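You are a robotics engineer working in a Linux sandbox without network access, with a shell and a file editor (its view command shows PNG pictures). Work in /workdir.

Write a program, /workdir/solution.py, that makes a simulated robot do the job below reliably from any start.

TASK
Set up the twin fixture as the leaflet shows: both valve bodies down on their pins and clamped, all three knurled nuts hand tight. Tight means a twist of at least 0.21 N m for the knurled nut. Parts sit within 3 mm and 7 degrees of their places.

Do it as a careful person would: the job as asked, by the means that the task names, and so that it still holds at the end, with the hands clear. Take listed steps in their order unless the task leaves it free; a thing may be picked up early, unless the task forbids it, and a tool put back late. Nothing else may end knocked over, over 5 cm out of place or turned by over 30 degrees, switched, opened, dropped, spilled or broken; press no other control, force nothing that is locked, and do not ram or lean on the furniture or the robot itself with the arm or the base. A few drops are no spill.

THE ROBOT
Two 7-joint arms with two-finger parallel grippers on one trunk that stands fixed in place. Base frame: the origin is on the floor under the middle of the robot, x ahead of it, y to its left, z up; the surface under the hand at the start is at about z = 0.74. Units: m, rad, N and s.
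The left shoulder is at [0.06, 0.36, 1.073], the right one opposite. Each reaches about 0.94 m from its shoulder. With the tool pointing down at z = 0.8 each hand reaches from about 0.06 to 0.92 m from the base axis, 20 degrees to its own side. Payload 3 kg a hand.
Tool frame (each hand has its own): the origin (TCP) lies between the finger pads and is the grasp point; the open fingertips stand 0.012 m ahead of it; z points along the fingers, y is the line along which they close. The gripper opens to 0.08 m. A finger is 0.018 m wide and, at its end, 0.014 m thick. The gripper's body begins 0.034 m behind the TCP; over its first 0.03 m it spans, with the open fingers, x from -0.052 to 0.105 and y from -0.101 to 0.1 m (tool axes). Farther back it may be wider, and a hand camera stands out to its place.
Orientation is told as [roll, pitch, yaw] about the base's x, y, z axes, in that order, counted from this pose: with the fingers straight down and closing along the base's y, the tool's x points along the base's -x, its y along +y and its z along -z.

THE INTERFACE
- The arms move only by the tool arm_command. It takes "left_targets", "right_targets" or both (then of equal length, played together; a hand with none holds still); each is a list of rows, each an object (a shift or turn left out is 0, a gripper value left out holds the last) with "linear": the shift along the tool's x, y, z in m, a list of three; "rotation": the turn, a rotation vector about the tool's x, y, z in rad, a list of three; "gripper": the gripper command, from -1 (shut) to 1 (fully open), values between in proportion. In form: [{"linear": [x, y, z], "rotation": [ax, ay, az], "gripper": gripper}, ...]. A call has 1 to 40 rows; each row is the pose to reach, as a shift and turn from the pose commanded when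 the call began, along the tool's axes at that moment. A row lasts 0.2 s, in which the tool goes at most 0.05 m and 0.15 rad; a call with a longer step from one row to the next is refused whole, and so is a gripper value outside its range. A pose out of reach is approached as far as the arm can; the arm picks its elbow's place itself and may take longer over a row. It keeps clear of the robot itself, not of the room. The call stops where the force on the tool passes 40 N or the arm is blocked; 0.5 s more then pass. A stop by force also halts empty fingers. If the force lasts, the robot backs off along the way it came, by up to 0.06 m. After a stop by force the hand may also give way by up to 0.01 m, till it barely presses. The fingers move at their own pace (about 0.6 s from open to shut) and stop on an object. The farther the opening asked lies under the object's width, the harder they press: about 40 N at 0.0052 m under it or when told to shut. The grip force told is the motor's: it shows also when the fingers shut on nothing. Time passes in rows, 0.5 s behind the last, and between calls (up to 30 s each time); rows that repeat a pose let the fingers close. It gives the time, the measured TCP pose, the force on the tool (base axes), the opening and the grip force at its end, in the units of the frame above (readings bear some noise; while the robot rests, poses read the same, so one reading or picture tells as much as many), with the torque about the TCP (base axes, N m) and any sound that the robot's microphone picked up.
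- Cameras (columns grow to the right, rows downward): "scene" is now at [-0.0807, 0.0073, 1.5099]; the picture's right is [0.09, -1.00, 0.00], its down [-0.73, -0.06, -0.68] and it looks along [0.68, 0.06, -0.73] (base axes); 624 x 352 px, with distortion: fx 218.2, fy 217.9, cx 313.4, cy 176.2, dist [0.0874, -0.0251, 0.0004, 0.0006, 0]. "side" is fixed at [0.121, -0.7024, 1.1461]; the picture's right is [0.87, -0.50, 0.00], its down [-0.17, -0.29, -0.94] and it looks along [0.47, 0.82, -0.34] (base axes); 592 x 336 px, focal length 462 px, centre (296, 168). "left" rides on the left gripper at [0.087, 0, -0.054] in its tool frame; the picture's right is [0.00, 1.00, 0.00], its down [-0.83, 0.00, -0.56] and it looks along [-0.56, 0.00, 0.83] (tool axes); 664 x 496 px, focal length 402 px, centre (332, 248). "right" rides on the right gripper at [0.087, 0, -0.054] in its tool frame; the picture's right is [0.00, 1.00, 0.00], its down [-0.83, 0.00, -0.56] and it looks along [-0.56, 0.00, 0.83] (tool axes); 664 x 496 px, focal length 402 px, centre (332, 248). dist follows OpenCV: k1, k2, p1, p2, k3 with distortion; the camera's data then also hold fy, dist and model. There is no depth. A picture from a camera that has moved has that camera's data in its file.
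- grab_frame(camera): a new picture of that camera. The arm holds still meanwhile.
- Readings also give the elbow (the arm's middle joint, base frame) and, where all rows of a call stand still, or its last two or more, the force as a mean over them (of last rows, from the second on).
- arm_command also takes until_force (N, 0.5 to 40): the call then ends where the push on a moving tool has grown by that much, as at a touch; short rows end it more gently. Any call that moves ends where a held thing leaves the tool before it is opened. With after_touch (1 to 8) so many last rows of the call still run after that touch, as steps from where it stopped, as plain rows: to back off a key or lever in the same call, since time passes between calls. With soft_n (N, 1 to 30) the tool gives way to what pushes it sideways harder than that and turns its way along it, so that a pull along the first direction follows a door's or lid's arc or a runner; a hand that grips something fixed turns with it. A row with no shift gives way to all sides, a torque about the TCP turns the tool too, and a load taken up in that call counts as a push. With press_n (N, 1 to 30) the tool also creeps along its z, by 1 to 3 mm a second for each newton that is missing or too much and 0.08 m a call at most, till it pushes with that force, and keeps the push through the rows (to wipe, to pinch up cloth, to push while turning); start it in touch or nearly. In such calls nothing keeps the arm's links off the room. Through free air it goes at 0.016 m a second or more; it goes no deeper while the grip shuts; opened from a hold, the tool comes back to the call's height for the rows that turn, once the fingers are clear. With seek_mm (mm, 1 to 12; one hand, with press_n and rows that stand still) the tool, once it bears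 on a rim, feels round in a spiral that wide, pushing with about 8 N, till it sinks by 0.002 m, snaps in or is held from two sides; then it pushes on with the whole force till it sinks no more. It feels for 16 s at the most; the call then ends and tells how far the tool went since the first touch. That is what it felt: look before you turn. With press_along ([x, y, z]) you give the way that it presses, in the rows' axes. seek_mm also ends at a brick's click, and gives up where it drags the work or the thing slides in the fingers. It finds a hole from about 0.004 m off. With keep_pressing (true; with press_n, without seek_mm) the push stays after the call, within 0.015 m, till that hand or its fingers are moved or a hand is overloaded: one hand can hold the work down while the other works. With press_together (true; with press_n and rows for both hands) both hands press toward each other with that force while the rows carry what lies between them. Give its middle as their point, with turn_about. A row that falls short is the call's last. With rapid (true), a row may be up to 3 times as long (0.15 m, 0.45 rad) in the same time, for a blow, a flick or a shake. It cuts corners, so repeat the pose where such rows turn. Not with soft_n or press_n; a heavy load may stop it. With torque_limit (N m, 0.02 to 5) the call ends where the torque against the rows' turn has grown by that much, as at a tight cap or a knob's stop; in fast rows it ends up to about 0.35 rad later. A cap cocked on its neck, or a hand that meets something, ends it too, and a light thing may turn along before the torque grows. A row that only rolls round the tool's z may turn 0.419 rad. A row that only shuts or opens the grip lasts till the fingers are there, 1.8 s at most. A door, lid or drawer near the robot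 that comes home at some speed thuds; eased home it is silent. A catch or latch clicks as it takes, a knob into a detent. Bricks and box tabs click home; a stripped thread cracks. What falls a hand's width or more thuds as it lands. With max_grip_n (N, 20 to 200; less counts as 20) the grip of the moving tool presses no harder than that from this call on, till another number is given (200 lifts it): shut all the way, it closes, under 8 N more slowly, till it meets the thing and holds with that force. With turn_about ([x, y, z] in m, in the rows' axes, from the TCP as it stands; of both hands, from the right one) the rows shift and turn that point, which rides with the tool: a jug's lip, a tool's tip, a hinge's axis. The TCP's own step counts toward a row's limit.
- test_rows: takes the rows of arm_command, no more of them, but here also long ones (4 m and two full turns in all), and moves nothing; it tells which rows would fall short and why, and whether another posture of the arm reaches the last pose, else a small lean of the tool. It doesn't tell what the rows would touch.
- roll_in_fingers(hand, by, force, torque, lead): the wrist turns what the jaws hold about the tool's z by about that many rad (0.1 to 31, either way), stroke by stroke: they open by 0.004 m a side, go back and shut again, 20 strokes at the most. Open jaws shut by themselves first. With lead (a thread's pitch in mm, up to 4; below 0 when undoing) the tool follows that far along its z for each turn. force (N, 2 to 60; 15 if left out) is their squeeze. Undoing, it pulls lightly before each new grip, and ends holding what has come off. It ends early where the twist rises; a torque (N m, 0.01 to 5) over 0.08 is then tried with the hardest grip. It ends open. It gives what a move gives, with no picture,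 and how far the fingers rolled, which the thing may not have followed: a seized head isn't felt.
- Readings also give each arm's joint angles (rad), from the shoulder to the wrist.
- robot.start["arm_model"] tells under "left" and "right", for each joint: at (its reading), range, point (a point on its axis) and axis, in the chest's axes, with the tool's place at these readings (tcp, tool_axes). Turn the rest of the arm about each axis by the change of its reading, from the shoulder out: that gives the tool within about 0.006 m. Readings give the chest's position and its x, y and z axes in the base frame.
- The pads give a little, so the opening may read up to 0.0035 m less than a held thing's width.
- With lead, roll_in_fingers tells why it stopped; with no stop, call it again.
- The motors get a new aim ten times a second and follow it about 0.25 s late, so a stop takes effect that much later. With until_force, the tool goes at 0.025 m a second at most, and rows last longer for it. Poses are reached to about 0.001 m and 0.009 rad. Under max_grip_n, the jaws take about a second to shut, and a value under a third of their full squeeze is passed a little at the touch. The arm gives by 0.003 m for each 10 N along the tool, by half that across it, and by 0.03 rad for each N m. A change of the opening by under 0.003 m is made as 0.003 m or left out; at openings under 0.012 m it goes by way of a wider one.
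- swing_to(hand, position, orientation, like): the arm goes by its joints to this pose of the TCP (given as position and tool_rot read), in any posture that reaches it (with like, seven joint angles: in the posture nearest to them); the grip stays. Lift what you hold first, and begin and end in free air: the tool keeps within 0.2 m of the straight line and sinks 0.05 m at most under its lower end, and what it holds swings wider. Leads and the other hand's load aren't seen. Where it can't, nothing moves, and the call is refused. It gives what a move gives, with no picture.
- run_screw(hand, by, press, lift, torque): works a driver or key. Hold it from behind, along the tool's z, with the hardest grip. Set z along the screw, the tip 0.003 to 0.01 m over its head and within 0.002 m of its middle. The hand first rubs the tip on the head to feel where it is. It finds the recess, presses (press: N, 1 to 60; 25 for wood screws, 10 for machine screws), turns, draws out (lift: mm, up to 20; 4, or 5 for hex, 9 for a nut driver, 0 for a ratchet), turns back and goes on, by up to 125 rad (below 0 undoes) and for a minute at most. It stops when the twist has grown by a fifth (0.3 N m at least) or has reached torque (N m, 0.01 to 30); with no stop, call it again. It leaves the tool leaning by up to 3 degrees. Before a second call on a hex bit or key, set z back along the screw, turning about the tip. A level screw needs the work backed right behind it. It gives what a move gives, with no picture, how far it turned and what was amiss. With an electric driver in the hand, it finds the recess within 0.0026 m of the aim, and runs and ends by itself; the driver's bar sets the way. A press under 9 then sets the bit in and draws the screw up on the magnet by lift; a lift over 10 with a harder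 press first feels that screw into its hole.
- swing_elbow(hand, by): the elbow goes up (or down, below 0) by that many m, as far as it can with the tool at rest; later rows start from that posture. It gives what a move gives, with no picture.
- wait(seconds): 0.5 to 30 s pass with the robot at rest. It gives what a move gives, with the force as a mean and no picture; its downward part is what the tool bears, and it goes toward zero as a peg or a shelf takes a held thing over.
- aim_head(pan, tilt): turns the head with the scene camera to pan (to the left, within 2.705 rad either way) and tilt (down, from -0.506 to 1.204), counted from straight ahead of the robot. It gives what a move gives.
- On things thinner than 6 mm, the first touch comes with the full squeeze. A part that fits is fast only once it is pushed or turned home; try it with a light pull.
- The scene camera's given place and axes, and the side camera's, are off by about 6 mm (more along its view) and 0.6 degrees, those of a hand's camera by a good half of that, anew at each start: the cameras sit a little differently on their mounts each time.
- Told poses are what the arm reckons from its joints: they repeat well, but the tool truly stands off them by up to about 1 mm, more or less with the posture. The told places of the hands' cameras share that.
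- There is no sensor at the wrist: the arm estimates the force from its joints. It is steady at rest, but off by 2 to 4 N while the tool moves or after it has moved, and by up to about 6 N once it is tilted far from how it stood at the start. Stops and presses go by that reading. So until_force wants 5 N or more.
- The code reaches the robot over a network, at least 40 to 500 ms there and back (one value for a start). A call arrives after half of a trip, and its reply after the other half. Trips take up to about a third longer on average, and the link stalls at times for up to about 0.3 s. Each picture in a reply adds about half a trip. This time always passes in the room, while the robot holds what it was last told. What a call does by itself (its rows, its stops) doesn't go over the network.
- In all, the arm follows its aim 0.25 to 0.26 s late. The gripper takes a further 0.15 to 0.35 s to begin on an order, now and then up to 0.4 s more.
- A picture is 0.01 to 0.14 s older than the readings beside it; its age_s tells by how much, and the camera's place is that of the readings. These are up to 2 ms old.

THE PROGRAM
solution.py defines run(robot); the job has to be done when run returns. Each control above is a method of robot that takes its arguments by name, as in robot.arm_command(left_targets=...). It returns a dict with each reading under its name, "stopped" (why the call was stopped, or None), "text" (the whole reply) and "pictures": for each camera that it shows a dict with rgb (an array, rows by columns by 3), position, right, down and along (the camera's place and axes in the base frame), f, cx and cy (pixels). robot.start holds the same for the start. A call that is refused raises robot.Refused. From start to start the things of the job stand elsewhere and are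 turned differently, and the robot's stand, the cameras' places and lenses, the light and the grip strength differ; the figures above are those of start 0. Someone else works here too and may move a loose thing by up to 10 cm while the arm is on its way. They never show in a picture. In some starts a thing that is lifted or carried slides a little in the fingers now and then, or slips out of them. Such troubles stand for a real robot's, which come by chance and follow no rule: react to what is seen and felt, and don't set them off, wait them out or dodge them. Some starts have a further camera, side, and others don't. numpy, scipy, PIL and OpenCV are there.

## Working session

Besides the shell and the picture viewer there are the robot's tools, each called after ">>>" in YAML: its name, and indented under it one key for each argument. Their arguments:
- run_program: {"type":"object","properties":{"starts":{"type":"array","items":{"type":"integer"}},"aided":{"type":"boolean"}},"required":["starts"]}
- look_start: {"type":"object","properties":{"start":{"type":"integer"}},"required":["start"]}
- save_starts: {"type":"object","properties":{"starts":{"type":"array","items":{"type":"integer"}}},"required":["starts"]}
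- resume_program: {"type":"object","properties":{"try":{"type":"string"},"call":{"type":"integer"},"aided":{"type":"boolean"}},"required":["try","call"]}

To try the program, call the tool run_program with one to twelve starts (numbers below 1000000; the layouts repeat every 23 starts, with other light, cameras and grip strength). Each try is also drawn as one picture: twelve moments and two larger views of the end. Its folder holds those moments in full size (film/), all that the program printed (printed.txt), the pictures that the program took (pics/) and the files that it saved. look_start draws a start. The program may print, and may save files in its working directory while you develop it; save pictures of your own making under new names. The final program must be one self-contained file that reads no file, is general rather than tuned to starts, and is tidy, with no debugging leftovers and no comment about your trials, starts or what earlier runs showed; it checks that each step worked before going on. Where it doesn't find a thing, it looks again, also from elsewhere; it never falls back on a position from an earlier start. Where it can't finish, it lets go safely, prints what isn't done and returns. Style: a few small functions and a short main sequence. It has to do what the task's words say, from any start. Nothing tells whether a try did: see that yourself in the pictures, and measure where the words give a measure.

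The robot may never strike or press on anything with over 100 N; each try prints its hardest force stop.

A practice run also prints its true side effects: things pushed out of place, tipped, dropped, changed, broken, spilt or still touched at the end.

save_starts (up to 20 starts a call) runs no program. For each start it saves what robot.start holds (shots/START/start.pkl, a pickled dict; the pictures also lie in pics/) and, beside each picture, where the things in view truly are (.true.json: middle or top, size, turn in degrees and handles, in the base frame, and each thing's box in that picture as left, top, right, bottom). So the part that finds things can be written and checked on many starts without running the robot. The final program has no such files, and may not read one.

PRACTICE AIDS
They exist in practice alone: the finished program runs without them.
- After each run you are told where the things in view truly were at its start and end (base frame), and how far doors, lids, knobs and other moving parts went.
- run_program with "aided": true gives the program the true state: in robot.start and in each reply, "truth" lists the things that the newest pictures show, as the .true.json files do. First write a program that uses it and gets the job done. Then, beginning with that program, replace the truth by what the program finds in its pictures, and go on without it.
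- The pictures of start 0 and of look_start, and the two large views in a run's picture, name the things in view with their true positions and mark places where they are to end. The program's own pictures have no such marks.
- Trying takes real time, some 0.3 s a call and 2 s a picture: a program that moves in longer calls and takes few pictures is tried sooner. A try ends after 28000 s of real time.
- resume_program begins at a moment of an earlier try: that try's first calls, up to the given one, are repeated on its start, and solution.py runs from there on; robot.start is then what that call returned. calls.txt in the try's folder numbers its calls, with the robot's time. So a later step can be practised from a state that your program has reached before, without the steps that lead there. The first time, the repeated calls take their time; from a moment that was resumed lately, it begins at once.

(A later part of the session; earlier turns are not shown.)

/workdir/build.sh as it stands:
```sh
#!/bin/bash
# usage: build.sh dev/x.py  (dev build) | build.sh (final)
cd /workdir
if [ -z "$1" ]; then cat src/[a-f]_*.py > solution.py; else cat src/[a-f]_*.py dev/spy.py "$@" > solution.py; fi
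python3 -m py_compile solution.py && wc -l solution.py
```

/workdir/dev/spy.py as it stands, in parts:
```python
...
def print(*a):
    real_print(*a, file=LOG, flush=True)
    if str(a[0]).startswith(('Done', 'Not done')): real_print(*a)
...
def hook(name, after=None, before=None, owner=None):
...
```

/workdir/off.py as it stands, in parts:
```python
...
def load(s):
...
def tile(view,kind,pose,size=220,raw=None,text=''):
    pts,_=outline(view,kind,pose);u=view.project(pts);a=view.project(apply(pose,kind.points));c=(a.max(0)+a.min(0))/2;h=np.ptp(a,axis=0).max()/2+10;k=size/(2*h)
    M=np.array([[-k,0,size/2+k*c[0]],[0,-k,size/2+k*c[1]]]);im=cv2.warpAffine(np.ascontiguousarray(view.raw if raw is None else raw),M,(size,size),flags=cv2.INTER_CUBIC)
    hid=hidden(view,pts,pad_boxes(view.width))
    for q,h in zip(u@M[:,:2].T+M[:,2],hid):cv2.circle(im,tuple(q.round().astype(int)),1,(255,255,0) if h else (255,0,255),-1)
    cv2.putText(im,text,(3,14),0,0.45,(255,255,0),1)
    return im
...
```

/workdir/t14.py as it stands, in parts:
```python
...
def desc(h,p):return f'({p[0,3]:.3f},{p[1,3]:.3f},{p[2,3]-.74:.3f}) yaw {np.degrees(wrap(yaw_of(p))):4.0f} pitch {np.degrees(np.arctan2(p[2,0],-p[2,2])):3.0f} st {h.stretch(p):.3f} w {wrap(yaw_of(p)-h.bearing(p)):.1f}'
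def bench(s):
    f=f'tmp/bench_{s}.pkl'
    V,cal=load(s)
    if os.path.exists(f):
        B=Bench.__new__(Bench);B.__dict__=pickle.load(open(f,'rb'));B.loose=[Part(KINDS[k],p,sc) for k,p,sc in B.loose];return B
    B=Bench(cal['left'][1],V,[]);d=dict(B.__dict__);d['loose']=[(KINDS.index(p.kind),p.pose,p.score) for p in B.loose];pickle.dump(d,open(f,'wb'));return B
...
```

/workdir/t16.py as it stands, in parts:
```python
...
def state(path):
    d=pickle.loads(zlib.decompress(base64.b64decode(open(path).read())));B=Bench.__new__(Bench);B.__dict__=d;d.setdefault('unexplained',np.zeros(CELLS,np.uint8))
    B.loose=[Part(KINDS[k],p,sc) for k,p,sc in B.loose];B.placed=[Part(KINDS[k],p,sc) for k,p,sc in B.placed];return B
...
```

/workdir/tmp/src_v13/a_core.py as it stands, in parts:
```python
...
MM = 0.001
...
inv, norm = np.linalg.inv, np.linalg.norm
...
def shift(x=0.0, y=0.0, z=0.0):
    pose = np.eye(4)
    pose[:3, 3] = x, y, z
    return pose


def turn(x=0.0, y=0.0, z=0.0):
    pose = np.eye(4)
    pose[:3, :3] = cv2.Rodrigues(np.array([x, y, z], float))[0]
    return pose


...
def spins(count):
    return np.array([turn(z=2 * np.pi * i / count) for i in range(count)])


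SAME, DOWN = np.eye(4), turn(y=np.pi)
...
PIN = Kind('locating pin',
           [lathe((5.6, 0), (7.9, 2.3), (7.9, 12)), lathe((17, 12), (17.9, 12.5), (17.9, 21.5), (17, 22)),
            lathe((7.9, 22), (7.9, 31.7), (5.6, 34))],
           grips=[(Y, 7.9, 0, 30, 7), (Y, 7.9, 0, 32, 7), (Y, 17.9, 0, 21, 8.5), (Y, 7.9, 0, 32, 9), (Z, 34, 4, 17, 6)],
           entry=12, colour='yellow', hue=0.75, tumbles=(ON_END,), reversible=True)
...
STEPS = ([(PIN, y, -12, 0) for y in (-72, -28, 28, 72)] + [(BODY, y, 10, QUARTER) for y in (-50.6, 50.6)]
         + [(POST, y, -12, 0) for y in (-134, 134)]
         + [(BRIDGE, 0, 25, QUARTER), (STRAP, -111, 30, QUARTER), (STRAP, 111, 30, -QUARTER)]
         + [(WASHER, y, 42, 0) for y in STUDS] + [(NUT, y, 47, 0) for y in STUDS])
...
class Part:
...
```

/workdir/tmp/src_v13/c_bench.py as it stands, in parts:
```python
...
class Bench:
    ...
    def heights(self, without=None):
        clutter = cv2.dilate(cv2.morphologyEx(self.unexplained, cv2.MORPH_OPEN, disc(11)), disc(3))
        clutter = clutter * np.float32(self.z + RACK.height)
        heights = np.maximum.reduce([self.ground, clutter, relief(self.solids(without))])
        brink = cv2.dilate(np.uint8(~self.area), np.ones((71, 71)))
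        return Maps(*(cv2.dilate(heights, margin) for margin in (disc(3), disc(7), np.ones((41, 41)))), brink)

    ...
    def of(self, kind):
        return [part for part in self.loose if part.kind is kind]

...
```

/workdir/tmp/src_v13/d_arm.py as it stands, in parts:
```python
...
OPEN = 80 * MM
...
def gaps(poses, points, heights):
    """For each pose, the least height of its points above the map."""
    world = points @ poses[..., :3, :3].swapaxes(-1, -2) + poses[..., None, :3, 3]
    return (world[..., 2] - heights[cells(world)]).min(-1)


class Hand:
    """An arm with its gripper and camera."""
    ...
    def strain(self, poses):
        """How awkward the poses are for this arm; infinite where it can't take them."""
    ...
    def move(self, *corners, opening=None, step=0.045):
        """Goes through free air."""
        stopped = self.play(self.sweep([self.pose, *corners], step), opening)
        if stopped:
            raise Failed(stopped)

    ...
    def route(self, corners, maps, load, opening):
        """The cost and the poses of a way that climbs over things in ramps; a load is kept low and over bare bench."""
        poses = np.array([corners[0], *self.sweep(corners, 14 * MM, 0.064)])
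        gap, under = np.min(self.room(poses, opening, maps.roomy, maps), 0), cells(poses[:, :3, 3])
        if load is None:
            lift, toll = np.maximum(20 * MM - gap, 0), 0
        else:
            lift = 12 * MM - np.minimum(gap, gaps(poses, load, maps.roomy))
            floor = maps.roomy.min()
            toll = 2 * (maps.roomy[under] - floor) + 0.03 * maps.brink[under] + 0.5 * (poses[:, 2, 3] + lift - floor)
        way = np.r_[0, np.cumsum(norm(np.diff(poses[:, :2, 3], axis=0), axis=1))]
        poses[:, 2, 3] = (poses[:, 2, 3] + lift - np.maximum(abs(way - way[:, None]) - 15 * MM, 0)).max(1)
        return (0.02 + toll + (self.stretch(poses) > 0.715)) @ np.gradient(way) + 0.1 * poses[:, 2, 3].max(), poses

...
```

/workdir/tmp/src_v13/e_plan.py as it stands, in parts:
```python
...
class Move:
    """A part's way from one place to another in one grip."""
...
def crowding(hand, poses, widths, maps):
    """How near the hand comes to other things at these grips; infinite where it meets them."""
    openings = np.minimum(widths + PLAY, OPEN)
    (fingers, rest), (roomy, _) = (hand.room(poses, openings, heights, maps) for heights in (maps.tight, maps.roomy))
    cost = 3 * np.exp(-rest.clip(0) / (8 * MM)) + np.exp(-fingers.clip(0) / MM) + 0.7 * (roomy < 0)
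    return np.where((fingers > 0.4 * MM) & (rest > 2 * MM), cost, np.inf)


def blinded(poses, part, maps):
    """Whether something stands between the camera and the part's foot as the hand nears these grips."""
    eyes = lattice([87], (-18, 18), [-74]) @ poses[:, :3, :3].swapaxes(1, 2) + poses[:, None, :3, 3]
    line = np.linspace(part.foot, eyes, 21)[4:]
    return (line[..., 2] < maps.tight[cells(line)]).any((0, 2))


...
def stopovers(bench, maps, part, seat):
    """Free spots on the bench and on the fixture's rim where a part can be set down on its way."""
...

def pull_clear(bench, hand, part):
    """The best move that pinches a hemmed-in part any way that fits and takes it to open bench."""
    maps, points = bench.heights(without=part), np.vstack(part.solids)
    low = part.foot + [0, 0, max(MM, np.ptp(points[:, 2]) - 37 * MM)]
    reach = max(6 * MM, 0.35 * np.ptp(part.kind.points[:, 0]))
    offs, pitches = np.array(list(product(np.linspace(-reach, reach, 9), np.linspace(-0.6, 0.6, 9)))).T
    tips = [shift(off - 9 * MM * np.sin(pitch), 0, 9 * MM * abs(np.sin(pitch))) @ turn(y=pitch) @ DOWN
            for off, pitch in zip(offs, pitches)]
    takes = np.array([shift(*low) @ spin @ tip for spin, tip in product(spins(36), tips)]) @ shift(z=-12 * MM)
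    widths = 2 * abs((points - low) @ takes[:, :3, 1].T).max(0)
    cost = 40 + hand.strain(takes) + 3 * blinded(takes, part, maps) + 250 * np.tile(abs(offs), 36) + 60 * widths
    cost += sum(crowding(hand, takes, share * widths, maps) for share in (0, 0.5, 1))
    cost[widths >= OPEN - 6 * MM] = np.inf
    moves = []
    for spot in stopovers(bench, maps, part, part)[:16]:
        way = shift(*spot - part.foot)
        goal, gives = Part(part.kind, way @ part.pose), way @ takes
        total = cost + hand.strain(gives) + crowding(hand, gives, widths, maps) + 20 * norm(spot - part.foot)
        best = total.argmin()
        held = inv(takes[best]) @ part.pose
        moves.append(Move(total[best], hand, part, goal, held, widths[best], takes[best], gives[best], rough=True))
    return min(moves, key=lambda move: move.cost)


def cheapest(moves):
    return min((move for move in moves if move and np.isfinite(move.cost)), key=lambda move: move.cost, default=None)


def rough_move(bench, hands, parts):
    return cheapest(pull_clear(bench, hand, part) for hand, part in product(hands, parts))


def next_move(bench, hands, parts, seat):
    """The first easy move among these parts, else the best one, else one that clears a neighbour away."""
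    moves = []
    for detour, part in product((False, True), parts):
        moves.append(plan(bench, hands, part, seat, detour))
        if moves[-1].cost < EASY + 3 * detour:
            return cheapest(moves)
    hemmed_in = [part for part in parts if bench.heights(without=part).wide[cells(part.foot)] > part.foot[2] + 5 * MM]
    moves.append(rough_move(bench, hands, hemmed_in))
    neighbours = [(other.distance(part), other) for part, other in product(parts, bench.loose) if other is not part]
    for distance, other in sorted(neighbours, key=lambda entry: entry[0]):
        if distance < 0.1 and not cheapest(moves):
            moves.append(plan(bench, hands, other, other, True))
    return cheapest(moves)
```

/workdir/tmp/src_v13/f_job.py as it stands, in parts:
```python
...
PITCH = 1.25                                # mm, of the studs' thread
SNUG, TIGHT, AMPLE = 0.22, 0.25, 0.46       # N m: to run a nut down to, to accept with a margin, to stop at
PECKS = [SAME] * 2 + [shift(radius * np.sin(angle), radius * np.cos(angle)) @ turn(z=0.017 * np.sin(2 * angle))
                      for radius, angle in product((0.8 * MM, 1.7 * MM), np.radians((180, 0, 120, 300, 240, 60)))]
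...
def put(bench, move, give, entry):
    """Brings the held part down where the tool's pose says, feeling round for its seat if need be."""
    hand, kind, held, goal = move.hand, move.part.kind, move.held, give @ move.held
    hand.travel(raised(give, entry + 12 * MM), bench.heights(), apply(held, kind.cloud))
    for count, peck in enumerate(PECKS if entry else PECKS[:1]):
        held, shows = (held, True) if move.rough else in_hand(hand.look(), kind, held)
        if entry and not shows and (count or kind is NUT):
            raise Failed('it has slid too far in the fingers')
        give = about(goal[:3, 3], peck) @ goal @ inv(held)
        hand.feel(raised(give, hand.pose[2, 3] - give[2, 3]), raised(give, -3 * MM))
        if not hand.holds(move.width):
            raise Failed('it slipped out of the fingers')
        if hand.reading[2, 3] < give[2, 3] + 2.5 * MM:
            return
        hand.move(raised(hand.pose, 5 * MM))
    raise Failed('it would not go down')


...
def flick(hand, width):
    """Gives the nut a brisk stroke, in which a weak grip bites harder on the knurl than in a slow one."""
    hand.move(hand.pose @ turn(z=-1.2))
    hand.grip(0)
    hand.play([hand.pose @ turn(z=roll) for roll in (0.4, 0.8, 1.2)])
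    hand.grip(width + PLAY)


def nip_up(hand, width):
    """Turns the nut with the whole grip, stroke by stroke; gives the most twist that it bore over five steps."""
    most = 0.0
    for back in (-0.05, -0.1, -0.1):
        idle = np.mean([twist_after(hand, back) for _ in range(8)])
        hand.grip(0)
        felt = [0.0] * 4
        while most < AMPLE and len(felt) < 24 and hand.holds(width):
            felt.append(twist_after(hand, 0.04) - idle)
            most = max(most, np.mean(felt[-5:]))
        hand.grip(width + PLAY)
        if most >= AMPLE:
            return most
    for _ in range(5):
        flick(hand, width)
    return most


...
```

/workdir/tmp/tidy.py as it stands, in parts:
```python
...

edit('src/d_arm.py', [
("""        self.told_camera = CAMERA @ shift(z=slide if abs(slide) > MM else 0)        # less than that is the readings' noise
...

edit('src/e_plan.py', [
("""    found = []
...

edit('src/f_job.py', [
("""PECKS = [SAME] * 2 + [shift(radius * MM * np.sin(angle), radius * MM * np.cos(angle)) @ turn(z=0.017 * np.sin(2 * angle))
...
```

View /workdir/tmp/o.png

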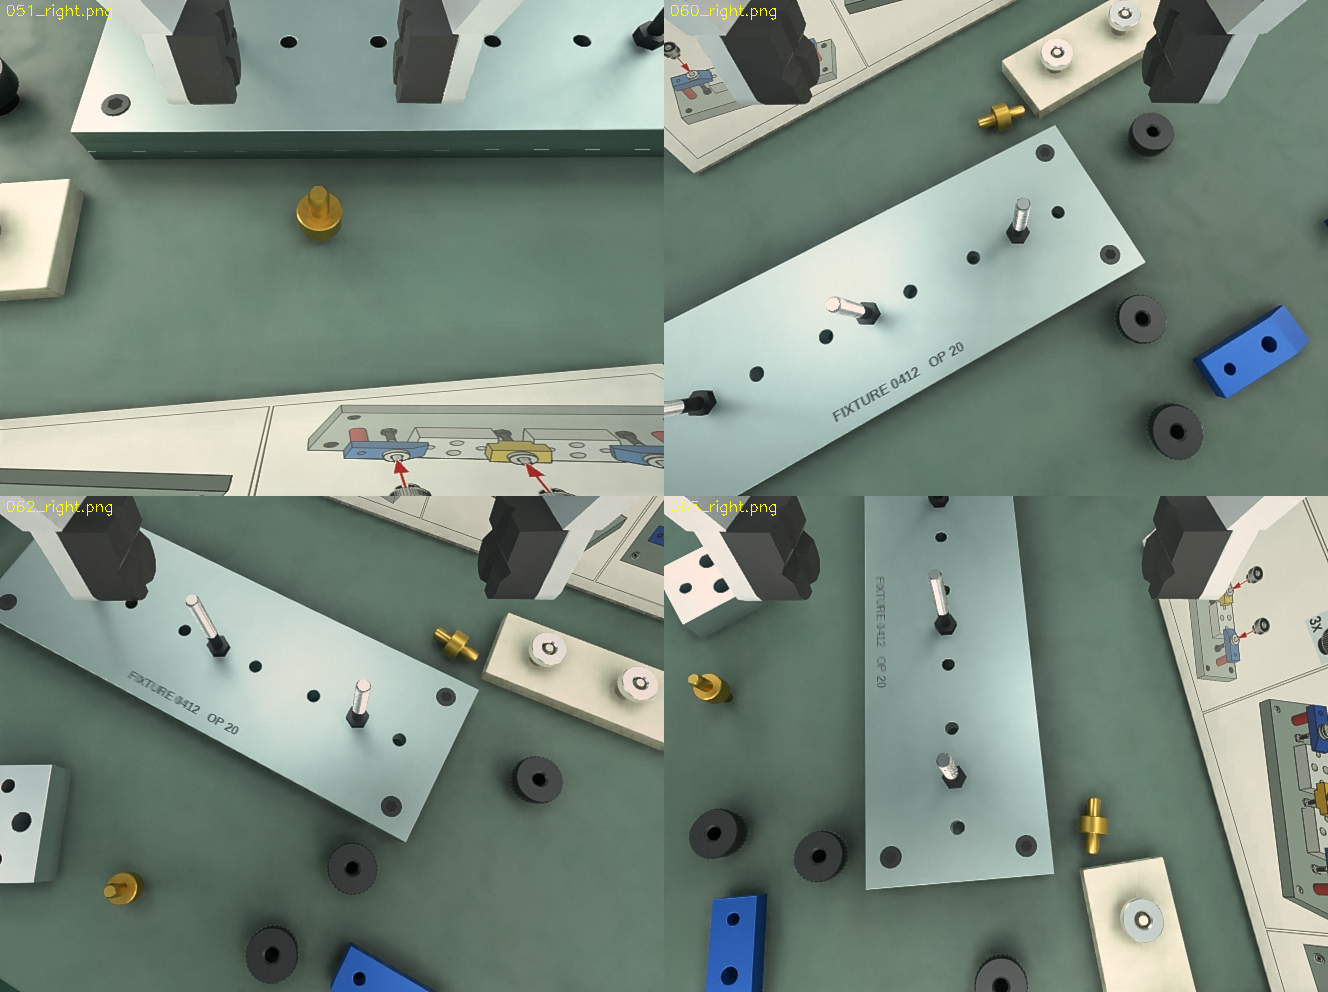

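```bash
cd /workdir && python3 - <<'EOF'
import re
p='src/e_plan.py';s=open(p).read()
old=s[s.index('def pull_clear'):s.index('def cheapest')]
new='''def pull_clear(bench, hand, part, depth):
    """The best move that pinches a hemmed-in part's top so deep, any way that fits, and takes it to open bench."""
    maps, points = bench.heights(without=part), np.vstack(part.solids)
    low = part.foot + [0, 0, max(MM, np.ptp(points[:, 2]) - depth)]
    reach = max(6 * MM, 0.35 * np.ptp(part.kind.points[:, 0]))
    offs, pitches = np.array(list(product(np.linspace(-reach, reach, 9), np.linspace(-0.6, 0.6, 9)))).T
    tips = [shift(off - 9 * MM * np.sin(pitch), 0, 9 * MM * abs(np.sin(pitch))) @ turn(y=pitch) @ DOWN
            for off, pitch in zip(offs, pitches)]
    takes = np.array([shift(*low) @ spin @ tip for spin, tip in product(spins(36), tips)]) @ shift(z=-12 * MM)
    widths, higher = (2 * abs((points[points[:, 2] > low[2] + up] - low) @ takes[:, :3, 1].T).max(0)
                      for up in (-MM, 2 * MM))
    cost = 40 + hand.strain(takes) + 3 * blinded(takes, part, maps) + 250 * np.tile(abs(offs), 36) + 60 * widths
    cost += sum(crowding(hand, takes, share * widths, maps) for share in (0, 0.5, 1))
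    cost[(widths >= OPEN - 6 * MM) | (widths > higher + 1.5 * MM)] = np.inf        # too wide, or the sides slope
    moves = []
    for spot in stopovers(bench, maps, part, part)[:16]:
        way = shift(*spot - part.foot)
        goal, gives = Part(part.kind, way @ part.pose), way @ takes
        total = cost + hand.strain(gives) + crowding(hand, gives, widths, maps) + 20 * norm(spot - part.foot)
        best = total.argmin()
        held = inv(takes[best]) @ part.pose
        moves.append(Move(total[best], hand, part, goal, held, widths[best], takes[best], gives[best], rough=True))
    return min(moves, key=lambda move: move.cost)


'''
s=s.replace(old,new)
old=s[s.index('def rough_move'):s.index('def next_move')]
new='''def rough_move(bench, hands, parts):
    """The best move that pulls one of these parts clear, with as deep a pinch as there is room for."""
    moves = (cheapest(pull_clear(bench, hand, part, depth * MM) for hand, part in product(hands, parts))
             for depth in (37, 10, 4))
    return next(filter(None, moves), None)


'''
s=s.replace(old,new)
open(p,'w').write(s)
EOF
cat t14.py | head -20
cat > t77.py <<'EOF'
from t16 import *
import time
B=state('runs/027_start136/state_0116.b64');H=[Hand(R,'left'),Hand(R,'right')]
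part=B.of(PIN)[0];print(part.middle,part.pose[:3,2],part.foot)
for d in (37,10,4):
  for h in H:
    t=time.time();m=pull_clear(B,h,part,d*MM);print(d,h.name,round(m.cost,1),desc(h,m.take),'->',desc(h,m.give),m.width,time.time()-t)
EOF
./build.sh dev/full.py && python3 t77.py
```

```text
from off import *
class R:
    start=pickle.load(open('shots/0/start.pkl','rb'))
def desc(h,p):return f'({p[0,3]:.3f},{p[1,3]:.3f},{p[2,3]-.74:.3f}) yaw {np.degrees(wrap(yaw_of(p))):4.0f} pitch {np.degrees(np.arctan2(p[2,0],-p[2,2])):3.0f} st {h.stretch(p):.3f} w {wrap(yaw_of(p)-h.bearing(p)):.1f}'
def bench(s):
    f=f'tmp/bench_{s}.pkl'
    V,cal=load(s)
    if os.path.exists(f):
        B=Bench.__new__(Bench);B.__dict__=pickle.load(open(f,'rb'));B.loose=[Part(KINDS[k],p,sc) for k,p,sc in B.loose];return B
    B=Bench(cal['left'][1],V,[]);d=dict(B.__dict__);d['loose']=[(KINDS.index(p.kind),p.pose,p.score) for p in B.loose];pickle.dump(d,open(f,'wb'));return B
if __name__=='__main__':
  for k in KINDS:print(k.name,len(holds(k)[0]),end='; ')
  for s in map(int,sys.argv[1:]):
    B=bench(s);H=[Hand(R,'left'),Hand(R,'right')];print('==',s,B.fixture[:2,3])
    for kind,y,z,yaw in STEPS:
        seat=Part(kind,B.fixture@shift(0,y*MM,z*MM)@turn(z=yaw));goal=Part(kind,raised(seat.pose,LET_GO.get(kind,0)))
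        for i in range(4):
            t0=time.time();P=sorted(B.of(kind),key=lambda p:p.middle[1])
            try:m=next_move(B,H,P,goal)
            except Failed:m=None
1518 solution.py
[ 0.83 -0.19  0.75] [-0.17 -0.99  0.  ] [ 0.83 -0.19  0.74]
37 left inf (0.817,-0.188,0.016) yaw    0 pitch -34 st 0.785 w 1.4 -> (0.694,-0.290,0.016) yaw    0 pitch -34 st 0.768 w 1.6 0.034457734364918446 3.673795700073242
37 right inf (0.817,-0.188,0.016) yaw    0 pitch -34 st 0.620 w -1.0 -> (0.694,-0.290,0.016) yaw    0 pitch -34 st 0.489 w -0.9 0.034457734364918446 3.8474409580230713
10 left inf (0.817,-0.188,0.023) yaw    0 pitch -34 st 0.783 w 1.4 -> (0.694,-0.290,0.023) yaw    0 pitch -34 st 0.766 w 1.6 0.034457734364918446 4.213893890380859
10 right inf (0.817,-0.188,0.023) yaw    0 pitch -34 st 0.618 w -1.0 -> (0.694,-0.290,0.023) yaw    0 pitch -34 st 0.487 w -0.9 0.034457734364918446 3.926208257675171
4 left inf (0.817,-0.188,0.029) yaw    0 pitch -34 st 0.782 w 1.4 -> (0.694,-0.290,0.029) yaw    0 pitch -34 st 0.765 w 1.6 0.012220117904420624 4.142550468444824
4 right 46.7 (0.825,-0.188,0.027) yaw  160 pitch   9 st 0.680 w 1.8 -> (0.701,-0.290,0.027) yaw  160 pitch   9 st 0.542 w 1.9 0.012384505468302432 4.35025691986084
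```

```bash
cd /workdir && python3 - <<'EOF'
p='src/d_arm.py';s=open(p).read()
old="""            lift = 12 * MM - np.minimum(gap, gaps(poses, load, maps.roomy))
"""
new="""            fall = np.clip(14 * MM - load[:, 2].min(), 12 * MM, 24 * MM)        # frees it of the fingers if it slips
            lift = np.maximum(12 * MM - gap, fall - gaps(poses, load, maps.roomy))
"""
assert old in s
open(p,'w').write(s.replace(old,new))
p='src/f_job.py';s=open(p).read()
old="""SNUG, TIGHT, AMPLE = 0.22, 0.25, 0.46       # N m: to run a nut down to, to accept with a margin, to stop at
"""
new="""SNUG, TIGHT = 0.22, 0.25                    # N m: to run a nut down to, to accept with a margin
FIRM, AMPLE = 0.36, 0.46                    # N m: to need no brisk strokes, to stop at
"""
assert old in s
s=s.replace(old,new)
old="""    for _ in range(5):
        flick(hand, width)
"""
new="""    for _ in range(5 if most < FIRM else 0):
        flick(hand, width)
"""
assert old in s
s=s.replace(old,new)
open(p,'w').write(s)
EOF
awk 'length>120' src/*.py; ./build.sh dev/full.py; cat > dev/pocket.py <<'EOF'
# resume test: continue a run from a saved bench state
EOF
ls dev; sed -n 1,40p dev/drop.py
```

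```text
1520 solution.py
drop.py
exp1.py
fall.py
full.py
pocket.py
probe1.py
probe2.py
probe3.py
spy.py
tw.py
tw2.py
tw3.py

# ---- DEV: stress test of the recovery: open the fingers near the fixture on each seat's first try
class Stop(BaseException): pass
class D: armed = None; done = set(); rng = None; first = 0; job = None; dropped = False; unwinds = 9; losses = 0
STOP_AT_LOSS = True
def arm(bench, move, give, entry):
    i = len(bench.placed)
    D.armed = move if entry and i >= D.first and i not in D.done else None
hook('put', before=arm)
plain_move = Hand.move
def dropping_move(self, *corners, opening=None, step=0.045):
    if not (D.armed and step == 21 * MM): return plain_move(self, *corners, opening=opening, step=step)
    move, D.armed = D.armed, None; D.done.add(len(D.job.placed))
    d = D.rng.uniform(0, 0.1); P = self.sweep([self.pose, *corners], step)
    k = max(2, next(i for i, p in enumerate(P) if norm((p - P[-1])[:2, 3]) <= d) - 2)
    self.play(P[:k]); self.play((P + [P[-1]] * 3)[k:k + 3], move.width + 8 * MM); self.grip(0)
    say('   DROPPED at', (inv(D.job.bench.fixture) @ self.pose)[:3, 3] * 1e3); D.dropped = True
    raise Failed('dropped on purpose')
Hand.move = dropping_move
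def after_search(r, j, seat, kind, points):
    D.losses = D.losses + 1 if not r and j.bench.lacks(kind) else 0
    if D.losses >= 3:
        dump_state(j); say('LOST', kind.name); raise Stop()
    D.dropped = False
hook('search', after_search, owner=Job)
hook('look', lambda v, h: D.dropped and open('truths.txt', 'a').write(repr((SPY.n, SPY.truth)) + '\n'), owner=Hand)
def try_unwind(j, goal):
    h = j.hand; q = SPY.last[h.name + '_joint angles'] if h.name + '_joint angles' in SPY.last else [0]
    if abs(q[0]) > 1.5 and D.unwinds < 2:
        D.unwinds += 1; j.park(h); q = SPY.last[h.name + '_joint angles']; t = SPY.clock
        r = j.persist(1, h.unwind); say('   unwind', r, np.array(q), np.array(SPY.last[h.name + '_joint angles']), f'{SPY.clock - t:.0f}s {apart(h.pose, h.home):.3f}')
hook('choose', before=try_unwind, owner=Job)
hook('set_up', before=lambda j: setattr(D, 'job', j), owner=Job)
spy_run = run
def run(robot):
    D.rng = np.random.default_rng(int(abs(robot.start['left_position'][0] * 1e4 + robot.start['right_position'][2] * 1e8)))
    D.first = int(D.rng.choice([0, 2, 4, 4, 6, 8, 8, 11, 14, 14]))
    print('first', D.first)
    try: spy_run(robot)
    except Stop: real_print('stopped at a loss')
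```

```bash
cd /workdir && cat > dev/pocket.py <<'EOF'

# ---- DEV: resume test, only the pins
STEPS_ALL = STEPS
class Stop(BaseException): pass
def halt(j, seat):
    if seat.kind is not PIN: raise Stop()
hook('install', before=halt, owner=Job)
spy_run = run
def run(robot):
    pics = {n: robot.grab_frame(camera=n)['pictures'][n] for n in ('left', 'right')}
    robot.start['pictures'] = pics
    try: spy_run(robot)
    except Stop: real_print('pins done')
EOF
./build.sh dev/pocket.py; head -50 runs/027_start136/calls.txt | tail -10
```

```text
1532 solution.py
41 113.6 s arm_command
42 115.0 s arm_command
43 116.3 s arm_command
44 117.8 s arm_command
45 127.4 s arm_command
46 127.7 s grab_frame
47 130.9 s arm_command
48 131.2 s grab_frame
49 134.5 s arm_command
50 134.7 s grab_frame
```

>>> resume_program:
  try: "027_start136"
  call: 45

```text
start 136: the program ran to its end; ended at 578 s after 143 calls; force stops 0; side effects: none; picture: runs/029_start136/film.png
truly, at the start (base frame, m): locating pin middle [0.835, -0.106, 0.757], turned -57.0 degrees; locating pin middle [0.613, 0.143, 0.757], turned -31.0 degrees; locating pin middle [0.584, -0.082, 0.757], turned -136.0 degrees; locating pin middle [0.868, 0.088, 0.757], turned -82.0 degrees; heel post middle [0.569, 0.407, 0.764], turned 138.0 degrees; valve body middle [0.624, 0.316, 0.75], turned -70.0 degrees; strap clamp middle [0.636, -0.382, 0.746], turned -91.0 degrees; heel post middle [0.703, 0.165, 0.764], turned 25.0 degrees; valve body middle [0.58, 0.005, 0.75], turned -151.0 degrees; strap clamp middle [0.606, -0.249, 0.746], turned -90.0 degrees; bridge clamp middle [0.785, -0.53, 0.748], turned -5.0 degrees; thick washer middle [0.84, -0.243, 0.763], turned -86.0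 degrees; thick washer middle [0.845, -0.303, 0.763], turned -86.0 degrees; thick washer middle [0.849, -0.363, 0.763], turned -86.0 degrees; knurled nut middle [0.759, -0.272, 0.749], turned -24.0 degrees; knurled nut middle [0.594, -0.176, 0.749], turned -154.0 degrees
truly, at the end (base frame, m): locating pin middle [0.74, 0.022, 0.765], turned -57.0 degrees; locating pin middle [0.74, -0.078, 0.765], turned -31.0 degrees; locating pin middle [0.74, -0.122, 0.765], turned -151.0 degrees; locating pin middle [0.74, -0.022, 0.765], turned -142.0 degrees; heel post middle [0.569, 0.407, 0.764], turned 138.0 degrees; valve body middle [0.624, 0.316, 0.75], turned -70.0 degrees; strap clamp middle [0.636, -0.382, 0.746], turned -91.0 degrees; heel post middle [0.703, 0.165, 0.764], turned 25.0 degrees; valve body middle [0.58, 0.005, 0.75], turned -151.0 degrees; strap clamp middle [0.606, -0.249, 0.746], turned -90.0 degrees; bridge clamp middle [0.785, -0.53, 0.748], turned -5.0 degrees; thick washer middle [0.84, -0.243, 0.763], turned -86.0 degrees; thick washer middle [0.845, -0.303, 0.763], turned -86.0 degrees; thick washer middle [0.849, -0.363, 0.763], turned -86.0 degrees; knurled nut middle [0.759, -0.272, 0.749], turned -24.0 degrees; knurled nut middle [0.594, -0.176, 0.749], turned -154.0 degrees
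pins done
```

```bash
cd /workdir && cut -c1-220 runs/029_start136/log.txt | head -40
```

```text
#35 t197 survey [740.6 -49.5 760.1   0.    0.    0. ] [array([-2.5, -0.1,  2.3, -0.1, -0.1, -0.1]), array([-3.3, -3.5,  6.1,  0.1, -0.1,  0.2])] [ 1.   1.6 -0.4  0.   0.   0. ] leaflet 20 [('loca', 4), ('valv', 2), ('hee
#37 t234 locating pin right c0.5 w8 (0.586,-0.082,0.037) y75 p-0 st0.514 w0.0 -> (0.741,-0.122,0.045) y60 p-0 st0.638 w-0.1
#39 t240    located [-1.   1.2  0. ] 0.0deg sc 0.98 loose 17 
#44 t251    in hand [-0.4 -0.3 -0.1] [-0.3  0.1 -0. ] sc 0.80 w 7.1 
#45 t255    feel True [0.4 0.4 0.4] F [0.3, -0.8, -0.3]
#48 t258    seated True [ 0.3  0.  -0.1] 0.91 
#49 t258 locating pin right c0.6 w8 (0.613,0.144,0.037) y74 p-0 st0.666 w-0.2 -> (0.741,-0.078,0.045) y75 p-0 st0.654 w0.1
#51 t264    located [0.1 0.2 0. ] 0.0deg sc 0.95 loose 16 
#56 t276    in hand [-0.3 -0.4 -0.1] [-0.1 -0.2 -0. ] sc 0.77 w 7.1 
#57 t281    feel False [0.7 1.1 0.2] F [-2.6, -3.5, 4.1]
#60 t284    seated True [ 0.2  0.5 -0.1] 0.84 
#62 t320 locating pin STOPOVER left c8.9 w8 (0.867,0.089,0.038) y-15 p-25 st0.699 w0.9 -> (0.579,0.193,0.038) y-60 p-25 st0.420 w0.0
#64 t328    located [-1.4 -0.3  0. ] 0.0deg sc 0.94 loose 15 
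#69 t341    in hand [-0.1  0.3 -0.2] [-0.   0.3 -0. ] sc 0.97 w 6.8 
#70 t344    feel True [-0.  -0.1  0.1] F [-1.6, 0.9, -0.1]
#73 t347 locating pin left c1.3 w8 (0.581,0.190,0.037) y-60 p-0 st0.468 w0.1 -> (0.741,-0.022,0.045) y-75 p-0 st0.697 w-0.0
#75 t350    located [ 0.6 -0.   0. ] 0.0deg sc 0.91 loose 15 
#80 t362    in hand [-0.1 -0.1  0. ] [0.1 0.2 0. ] sc 0.82 w 6.8 
#81 t366    feel False [-0.5 -0.6 -0.5] F [-2.0, 0.4, 4.0]
#84 t370    seated True [ 0.4 -0.2 -0. ] 0.85 
#86 t407 locating pin ROUGH STOPOVER right c59.1 w29 (0.826,-0.189,0.023) y130 p34 st0.669 w1.3 -> (0.702,-0.291,0.023) y130 p34 st0.526 w1.4
#88 t414    located [-0.4 -0.2  0. ] 0.7deg sc 0.83 loose 14 
#90 t420    feel True [0.7 0.7 3.7] F [2.9, -0.4, -0.7]
#93 t429    feel True [-0.6 -0.2  4.6] F [-1.0, -0.2, -0.6]
#96 t436    feel True [-0.4  0.4  4.5] F [-1.8, -1.2, 0.8]
locating pin: it would not go down
#98 t439    feel True [  0.4   0.3 194.8] F [-1.7, -1.1, -0.3]
#106 t457    seated False [0. 0. 0.] 0.0 
#106 t457    seated False [0. 0. 0.] 0.0 
#106 t457    seated False [0. 0. 0.] 0.0 
#106 t457    stray [(array([  83.7, -140. ,  -11.1]), 0.92, 90)]
#106 t457    search -> False [(array([ 824.4, -189.6,  749. ]), 0.92, 0)] TRUE []
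#107 t457 locating pin ROUGH STOPOVER right c46.5 w12 (0.824,-0.189,0.027) y140 p9 st0.686 w1.4 -> (0.700,-0.289,0.027) y140 p9 st0.547 w1.5
#109 t491    located [-0.1 -0.   0. ] 0.4deg sc 0.79 loose 14 
#114 t504    feel False [ 0.7  0.6 -0.5] F [-0.1, -1.6, 3.8]
#117 t508 locating pin STOPOVER right c16.9 w18 (0.695,-0.294,0.017) y40 p-25 st0.509 w-0.2 -> (0.691,0.006,0.045) y135 p65 st0.646 w1.0
#119 t518    located [-0.4 -0.   0. ] 10.5deg sc 0.88 loose 14 
#125 t539    in hand [ 0.1 -0.1 -0.1] [-0.   0.5 -0. ] sc 0.72 w 16.7 
#126 t542    feel False [ 1.3  1.2 -0.3] F [-3.9, -0.8, 4.8]
#130 t552 locating pin left c1.1 w8 (0.697,-0.000,0.057) y-90 p5 st0.656 w-0.3 -> (0.740,0.022,0.045) y-135 p5 st0.671 w-1.1
```

```bash
cd /workdir && python3 - <<'EOF'
p='src/f_job.py';s=open(p).read()
old="""        if hand.reading[2, 3] < give[2, 3] + 2.5 * MM:
"""
new="""        if hand.reading[2, 3] < give[2, 3] + (12 if move.rough else 2.5) * MM:
"""
assert old in s
open(p,'w').write(s.replace(old,new))
EOF
cat src/b_vision.py
```

```text
# ---------------------------------------------------------------- pictures

CAMERA = np.array([[0, -0.8268, -0.5625, 0.0867], [1, 0, 0, 0], [0, -0.5625, 0.8268, -0.0538], [0, 0, 0, 1]])
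ON_BENCH, ANYHOW = (0.02, 0.02, 0, 0, 0, 0.3), (0.01, 0.01, 0.01, 0.3, 0.3, 0.3)      # how far a guess may be off


def disc(size):
    return cv2.getStructuringElement(cv2.MORPH_ELLIPSE, (size, size))


def hull(pixels):
    return cv2.convexHull(pixels.astype(np.float32))


def paint(image, pixels, value=1):
    cv2.fillConvexPoly(image, np.round(hull(pixels) * 16).astype(np.int32), value, shift=4)


def pad_boxes(width):
    """The two fingertips at an opening, in the tool's frame."""
    return [apply(shift(y=side * (width / 2 + 7 * MM)), block(18, 14, -6, 12)) for side in (-1, 1)]


@dataclass
class Calibration:
    mount: np.ndarray           # how the camera sits off its usual place on the hand
    base: np.ndarray            # how the arm's reckoning is off the other arm's
    bench_colour: np.ndarray = None


def camera_pose(picture):
    axes = np.array([picture['right'], picture['down'], picture['along']]).T
    return shift(*picture['position']) @ turn(*Rotation.from_matrix(axes).as_rotvec())


class View:
    """A picture of a hand's camera, taken from this pose of the tool with the fingers this wide apart."""

    def __init__(self, picture, told, width, calibration):
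        self.told, self.width = told, width
        self.rgb = cv2.GaussianBlur(np.asarray(picture['rgb'], np.float32), (0, 0), 0.7)
        self.f, self.centre = picture['f'], np.array([picture['cx'], picture['cy']]) - 0.5
        self.size = np.array(self.rgb.shape[1::-1])
        self.correct(calibration)

    def correct(self, calibration):
        self.tool = calibration.base @ self.told
        self.camera = self.tool @ CAMERA @ calibration.mount
        self.to_camera, self.eye, self.calibration = inv(self.camera), self.camera[:3, 3], calibration

    def project(self, points):
        local = apply(self.to_camera, np.atleast_2d(points))
        return self.centre + self.f * local[:, :2] / np.maximum(local[:, 2:], 0.01)

    def on_level(self, pixels, z):
        """Where the rays through these pixels meet the height z."""
        pixels = np.atleast_2d(pixels)
        rays = np.c_[(pixels - self.centre) / self.f, np.ones(len(pixels))] @ self.camera[:3, :3].T
        return self.eye + rays * (z - self.eye[2]) / np.minimum(rays[:, 2:], -0.01)

    def shows(self, pixels, margin=3):
        return ((pixels > margin) & (pixels < self.size - 1 - margin)).all(axis=1)

    def cover(self, solids):
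        """The mask of the pixels that these convex solids take up."""
        mask = np.zeros(self.rgb.shape[:2], np.uint8)
        for solid in solids:
            paint(mask, self.project(solid))
        return mask

    @cached_property
    def free(self):
        """The mask of the pixels that the fingers leave free."""
        pads = pad_boxes(self.width)
        roots = [np.vstack([pad[::2], pad + [0, np.sign(pad[0, 1]) * 14 * MM, -30 * MM]]) for pad in pads]
        return 1 - cv2.dilate(self.cover([apply(self.tool, solid) for solid in pads + roots]), disc(13))

    def sees(self, points):
        pixels = self.project(points)
        return self.shows(pixels, 0).all() and self.free[tuple(pixels.astype(int).T[::-1])].all()

    @cached_property
    def masks(self):
        """The pixels sorted by their colour against the bench's own green."""
        image = cv2.GaussianBlur(self.rgb, (0, 0), 0.8) / self.calibration.bench_colour + 0.02
        red, light, blue = image[..., 0] / image[..., 1], image[..., 1], image[..., 2] / image[..., 1]
        masks = {'red': (red > 2.0) & (blue > 0.7), 'yellow': (blue < 0.84) & (red > 1.08), 'blue': blue > 1.38}
        plain = ~(masks['red'] | masks['yellow'] | masks['blue'])
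        masks['dark'] = plain & ((blue > 1.055) & (light < 1.3) | (light < 0.36))
        masks['bench'] = plain & (red < 1.12) & (abs(blue - 1) < 0.08) & (light > 0.3)
        return {name: cv2.morphologyEx(mask.astype(np.uint8), cv2.MORPH_CLOSE, disc(3)) & self.free
                for name, mask in masks.items()}


def outline(view, kind, pose):
    """Points along the edges that a part shows, with the edges' normals in the picture."""
    eye = apply(inv(pose), view.eye)
    solids = [] if kind.shiny else kind.solids
    shapes = [apply(pose, s) for s in solids + [m for m, way in kind.marks if way * (eye[2] - m[0, 2]) > 0.015]]
    flat = [view.project(shape) for shape in shapes]
    points, normals = [np.empty((0, 3))], [np.empty((0, 2))]
    for index, (shape, pixels) in enumerate(zip(shapes, flat)):
        loop = cv2.convexHull(pixels.astype(np.float32), returnPoints=False).ravel()
        loop = np.r_[loop, loop[0]]
        steps = np.diff(pixels[loop], axis=0)
        lengths = np.r_[0, np.cumsum(norm(steps, axis=1))]
        at = np.linspace(0, lengths[-1], int(np.clip(lengths[-1] / 2, 12, 150)), endpoint=False)
        along = steps[np.searchsorted(lengths, at, 'right').clip(1, len(steps)) - 1]
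        spots = np.c_[tuple(np.interp(at, lengths, shape[loop, axis]) for axis in range(3))]
        others = [hull(flat[i]) for i in range(len(solids)) if i != index and index < len(solids)]
        free = [all(cv2.pointPolygonTest(h, tuple(p), True) < -0.7 for h in others) for p in view.project(spots)]
        points.append(spots[free])
        normals.append((along[:, ::-1] * [1, -1] / (norm(along, axis=1, keepdims=True) + 1e-9))[free])
    return np.vstack(points), np.vstack(normals)


def hidden(view, points, boxes):
    """Which points lie behind any of the boxes, which are square to the tool."""
    to_tool = inv(view.tool)
    eye, rays = apply(to_tool, view.eye), (points - view.eye) @ to_tool[:3, :3].T + 1e-12
    behind = np.zeros(len(points), bool)
    for box in boxes:
        near, far = np.sort([(box.min(0) - 0.4 * MM - eye) / rays, (box.max(0) + 0.4 * MM - eye) / rays], axis=0)
        behind |= (near.max(1) < far.min(1)) & (near.max(1) < 1)
    return behind


def edges(view, kind, pose, reach):
    """For each outline point in sight: the point, its normal, the nearest strong edge, and whether there is one."""
    points, normals = outline(view, kind, pose)
    pixels = view.project(points)
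    seen = view.shows(pixels) & ((kind is TIPS) | ~hidden(view, points, pad_boxes(view.width)))
    points, normals, pixels = points[seen], normals[seen], pixels[seen]
    offsets = np.arange(-reach - 0.5, reach + 0.6, 0.25)
    probes = (pixels[:, None] + offsets[:, None] * normals[:, None]).T[::-1]
    colours = np.stack([map_coordinates(view.rgb[..., c], probes, order=1, mode='nearest').T for c in range(3)], -1)
    light = colours.sum(2, keepdims=True) + 30
    brightness, hue = colours / np.sqrt(light.mean(1, keepdims=True)), 27 * colours / light
    shades = np.dstack([(1 - kind.hue) * brightness, kind.hue * hue])
    slope = norm(shades[:, 4:] - shades[:, :-4], axis=2)
    offsets = offsets[2:-2]
    best = (slope * np.exp(-0.5 * (offsets / reach) ** 2)).argmax(1)
    peak = slope[np.arange(len(best)), best]
    weights = np.maximum(slope - 0.7 * peak[:, None], 0) * (abs(offsets - offsets[best, None]) <= 1.5)
    found = (weights * offsets).sum(1) / (weights.sum(1) + 1e-9)
    return points, normals, pixels + found[:, None] * normals, (peak > 0.3) & (abs(found) < reach - 0.3)


def fit(views, kind, pose, slack=ON_BENCH, pivot=None, reaches=(5, 3, 2)):
    """Moves a pose till its outline lies on the pictures' edges; gives it and the share of the outline that does.

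    slack is how far it may be off along and about the axes of a pivot, which is at its middle unless given.
    """
    frame = shift(*apply(pose, kind.middle)) if pivot is None else pivot
    slack, moved = np.array(slack, float), np.zeros(6)
    posed = lambda six: frame @ twist(six) @ inv(frame) @ pose
    for reach in reaches:
        found = [(view, *edges(view, kind, posed(moved), reach)) for view in views]
        to_part, sharp = inv(posed(moved)), np.concatenate([entry[4] for entry in found])
        if sharp.sum() < 12:
            return pose, 0.0

        def misses(six):
            motion = posed(six) @ to_part
            return np.concatenate([((v.project(apply(motion, p)) - q) * n).sum(1) for v, p, n, q, _ in found])[sharp]

        miss = misses(moved)
        slopes = np.array([(misses(moved + 1e-5 * unit) - miss) / 1e-5 * s for unit, s in zip(np.eye(6), slack)]).T
        step, so_far = np.zeros(6), moved / np.maximum(slack, 1e-12)
        for scale in np.geomspace(reach / 2, 0.5, 6):
            weighted = slopes.T * 0.2 / (1 + ((miss + slopes @ step) / scale) ** 2)
            step = -np.linalg.solve(weighted @ slopes + np.eye(6), weighted @ miss + so_far)
        moved = moved + step * slack
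    return posed(moved), float((abs(misses(moved)) < 0.8).sum() / len(sharp))


def spots(view, contrasts=(0.66,)):
    """The middles of the small, round, dark spots in a picture: holes and screw heads."""
    grey, found = view.rgb.mean(2) + 1, []
    against = grey / cv2.morphologyEx(grey, cv2.MORPH_CLOSE, disc(31))
    for contrast in contrasts:
        for contour in cv2.findContours((against < contrast).astype(np.uint8), cv2.RETR_LIST, cv2.CHAIN_APPROX_NONE)[0]:
            if len(contour) >= 8:
                middle, (short, long), _ = cv2.fitEllipse(contour)
                oval = cv2.contourArea(contour) > 0.68 * short * long and 2.5 < short and long < min(45, 3 * short)
                if oval and all(norm(np.subtract(middle, other)) > 1.5 for other in found):
                    found.append(middle)
    return np.reshape(found, (-1, 2))


def rings(view):
    """The middles of the patches in a picture that look most like a washer from above."""
    grey, (y, x) = cv2.GaussianBlur(view.rgb.mean(2), (0, 0), 0.8), np.mgrid[-32:33, -32:33]
    slope, likeness = cv2.Sobel(grey, -1, 1, 0) + 1j * cv2.Sobel(grey, -1, 0, 1), 0
    edge = slope ** 2 / (abs(slope) ** 2 + 100)
    for size in range(16, 28, 2):
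        kernel = sum(np.exp(2j * np.arctan2(y, x) - ((np.hypot(x, y) - radius) / 1.5) ** 2) / radius
                     for radius in (size, 0.4 * size))
        response = cv2.filter2D(edge.real, -1, kernel.real) + cv2.filter2D(edge.imag, -1, kernel.imag)
        likeness = np.maximum(likeness, response)
    peaks = np.argwhere(likeness == cv2.dilate(likeness, disc(11)))
    return peaks[np.argsort(-likeness[tuple(peaks.T)])[:10], ::-1]


def find_plate(view, z):
    """The fixture's pose at about this height that explains most dark spots in a picture, and about how many."""
    pattern, marks, best = MM * np.array([(x, y, 0) for _, x, y in HOLES + SCREWS]), spots(view), (None, 0)
    for holes in (view.on_level(marks, z + off * MM) for off in range(-12, 13, 4)):
        pairs = combinations(holes[np.argsort(holes[:, 1])], 2)
        for (a, b), (c, d) in product(pairs, combinations(pattern[:len(HOLES)], 2)):
            if abs(norm(b - a) - (d - c)[1]) < 2 * MM:
                pose = shift(*(a + b) / 2) @ turn(z=heading(b - a) - QUARTER) @ shift(*-(c + d) / 2)
                misses = norm(apply(pose, pattern)[:, None] - holes, axis=2).min(1)
                best = max(best, (pose, np.exp(-(misses / (4 * MM)) ** 2).sum()), key=lambda entry: entry[1])
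    return best


def landmarks(view, kind, pose, slack, reaches):
    """If a thing shows near this pose: the view, and points on the thing's edges with their normals and pixels."""
    pose, score = fit([view], kind, pose, np.repeat(slack, 3), reaches=reaches)
    points, normals, pixels, sharp = edges(view, kind, pose, 2)
    return [(view, apply(inv(pose), points[sharp]), normals[sharp], pixels[sharp])] if score > 0.45 else []


def solve_mount(views, plate):
    """The camera mount and the fixture's pose that agree best with its holes and the fingertips in these pictures."""
    def fixture(x):
        return plate @ twist([*x[6:9], 0, 0, x[9]])

    def misses(x):
        for view in views:
            view.correct(Calibration(twist(x[:6]), SAME))
        seen = [(fixture(x), *entry) for entry in holes] + [(entry[0].tool, *entry) for entry in tips]
        offs = [((view.project(apply(pose, p)) - q) * n).sum(1) for pose, view, p, n, q in seen]
        return np.concatenate(offs + [x[:6] * 100])

    x = np.zeros(10)
    for anchors in ([], views[::3], views[::3]):
        tips = sum((landmarks(view, TIPS, view.tool, (3 * MM, 0), (14, 7, 3, 2)) for view in anchors), [])
        found = [(view, *find_plate(view, plate[2, 3])) for view in views]
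        holes = sum((landmarks(view, PLATE, pose, (5 * MM, 0.02), (5, 3, 2)) for view, pose, count in found
                     if count > 4 and apart(pose, plate) < 0.04), [])
        if len(holes) < 3:
            raise Failed('the fixture shows in too few pictures to calibrate on')
        x = least_squares(misses, x, loss='soft_l1', f_scale=0.5, x_scale=MM).x
        error = np.median(abs(misses(x)))
    if error > 0.8:
        raise Failed('the camera could not be calibrated')
    return twist(x[:6]), fixture(x)


def bench_colour(views, fixture):
    points = apply(fixture, lattice(range(-220, 120, 20), range(-500, 500, 20), [-20]))
    points = points[abs(apply(inv(fixture), points)[:, :2] / [0.09, 0.2]).max(1) > 1]
    return np.median([view.rgb[tuple(view.project(point)[0, ::-1].astype(int))]
                      for view in views for point in points if view.sees(point)], axis=0)


# ---------------------------------------------------------------- finding parts

def blob_guesses(view, kind, contour, z, bears):
    """For each way a part can lie, the pose whose shape is most like a blob of its colour."""
    x, y, width, height = cv2.boundingRect(contour)
    corner = np.array([x - width // 2, y - height // 2])
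    blob = cv2.fillPoly(np.zeros((2 * height, 2 * width), np.uint8), [contour - corner], 1)
    middle = np.argwhere(blob).mean(0)[::-1] + corner

    def likeness(pose):
        shape = np.zeros_like(blob)
        for solid in kind.solids:
            paint(shape, view.project(apply(pose, solid)) - corner)
        return (shape & blob).sum() / (shape | blob).sum()

    for rest in (SAME, *kind.tumbles):
        level = apply(resting(kind, rest, (0, 0, z)), kind.middle)[2]
        point = np.r_[view.on_level(middle, level)[0, :2], z]
        if bears(point) and likeness(resting(kind, rest, point)) > 0.15:
            turns = 1 if kind.symmetry == 0 and abs(rest[2, 2]) > 0.9 else 24
            pose = max((resting(kind, spin @ rest, point) for spin in spins(turns)), key=likeness)
            if likeness(pose) > 0.5:
                yield pose
                if turns > 1 and not kind.reversible:
                    yield about(point, turn(z=np.pi)) @ pose


def guesses(view, kind, marks, ground, z, bears):
    """Rough poses on a top at height z, from coloured blobs and from holes."""
    if kind.colour:
        blobs = view.masks[kind.colour] & ground
        for contour in cv2.findContours(blobs, cv2.RETR_EXTERNAL, cv2.CHAIN_APPROX_SIMPLE)[0]:
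            if 60 < cv2.contourArea(contour) < 40000:
                yield from blob_guesses(view, kind, contour, z, bears)
    holes = view.on_level(marks, z + kind.height - MM) * [1, 1, 0] + [0, 0, z]
    holes = holes[bears(holes)]
    if kind in (WASHER, NUT):
        yield from (shift(*hole) for hole in holes)
    if kind is STRAP:
        pairs = [(a, b) for a, b in permutations(holes, 2) if abs(norm(b - a) - 30 * MM) < 2 * MM]
        yield from (shift(*b) @ turn(z=heading(b - a)) @ shift(-7 * MM) for a, b in pairs)
    if kind is BODY:
        for (a, b), (spacing, yaw) in product(combinations(holes, 2), ((44 * MM, 0), (24 * MM, QUARTER))):
            if abs(norm(b - a) - spacing) < 2 * MM and (norm(holes - (a + b) / 2, axis=1) < 24 * MM).sum() >= 3:
                yield shift(*(a + b) / 2) @ turn(z=heading(b - a) + yaw)


def colour_match(view, part):
    """How well a part's shape agrees with the patch of its colour, from 0 to 1."""
    if not part.kind.colour:
        return 1.0
    shape = view.cover(part.solids) & view.free
    patch = view.masks[part.kind.colour] & cv2.dilate(shape, np.ones((2 * int(np.sqrt(shape.sum()) / 6) + 1,) * 2))
    return min(1.0, (shape & patch).sum() / max((shape | patch).sum(), 1) / (0.6 if part.kind is NUT else 0.85))


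def sighting(view, kind, pose):
    """Fits a guess to a picture and scores it; a part is upright unless it clearly isn't."""
    if not view.sees(apply(pose, kind.middle)) or colour_match(view, Part(kind, pose)) < 0.3:
        return Part(kind, pose, 0.0)
    part = Part(kind, *fit([view], kind, pose, reaches=(5, 3, 2) if kind.colour else (2.5, 2)))
    part.score *= colour_match(view, part) * (1.0 if pose[2, 2] > 0.9 else 0.9)
    return part


def vote(views, seen):
    """The parts that the pictures agree on, best first; each explains away other sightings of its pixels."""
    def support(part):
        scores = [max((other.score for other in found if part.matches(other)), default=0) for found in seen]
        return sum(scores) / sum(score > 0 or part.in_sight(view) for view, score in zip(views, scores))

    parts = []
    while any(seen):
        best = max((part for found in seen for part in found), key=lambda part: support(part) + 0.01 * part.score)
        parts.append(Part(best.kind, best.pose, support(best)))
        shapes = [hull(view.project(np.vstack(best.solids))) for view in views]
        seen = [[part for part in found if cv2.pointPolygonTest(shape, tuple(view.project(part.middle)[0]), True) < -3]
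                for view, shape, found in zip(views, shapes, seen)]
    return [part for part in parts if part.score > 0.25]
```

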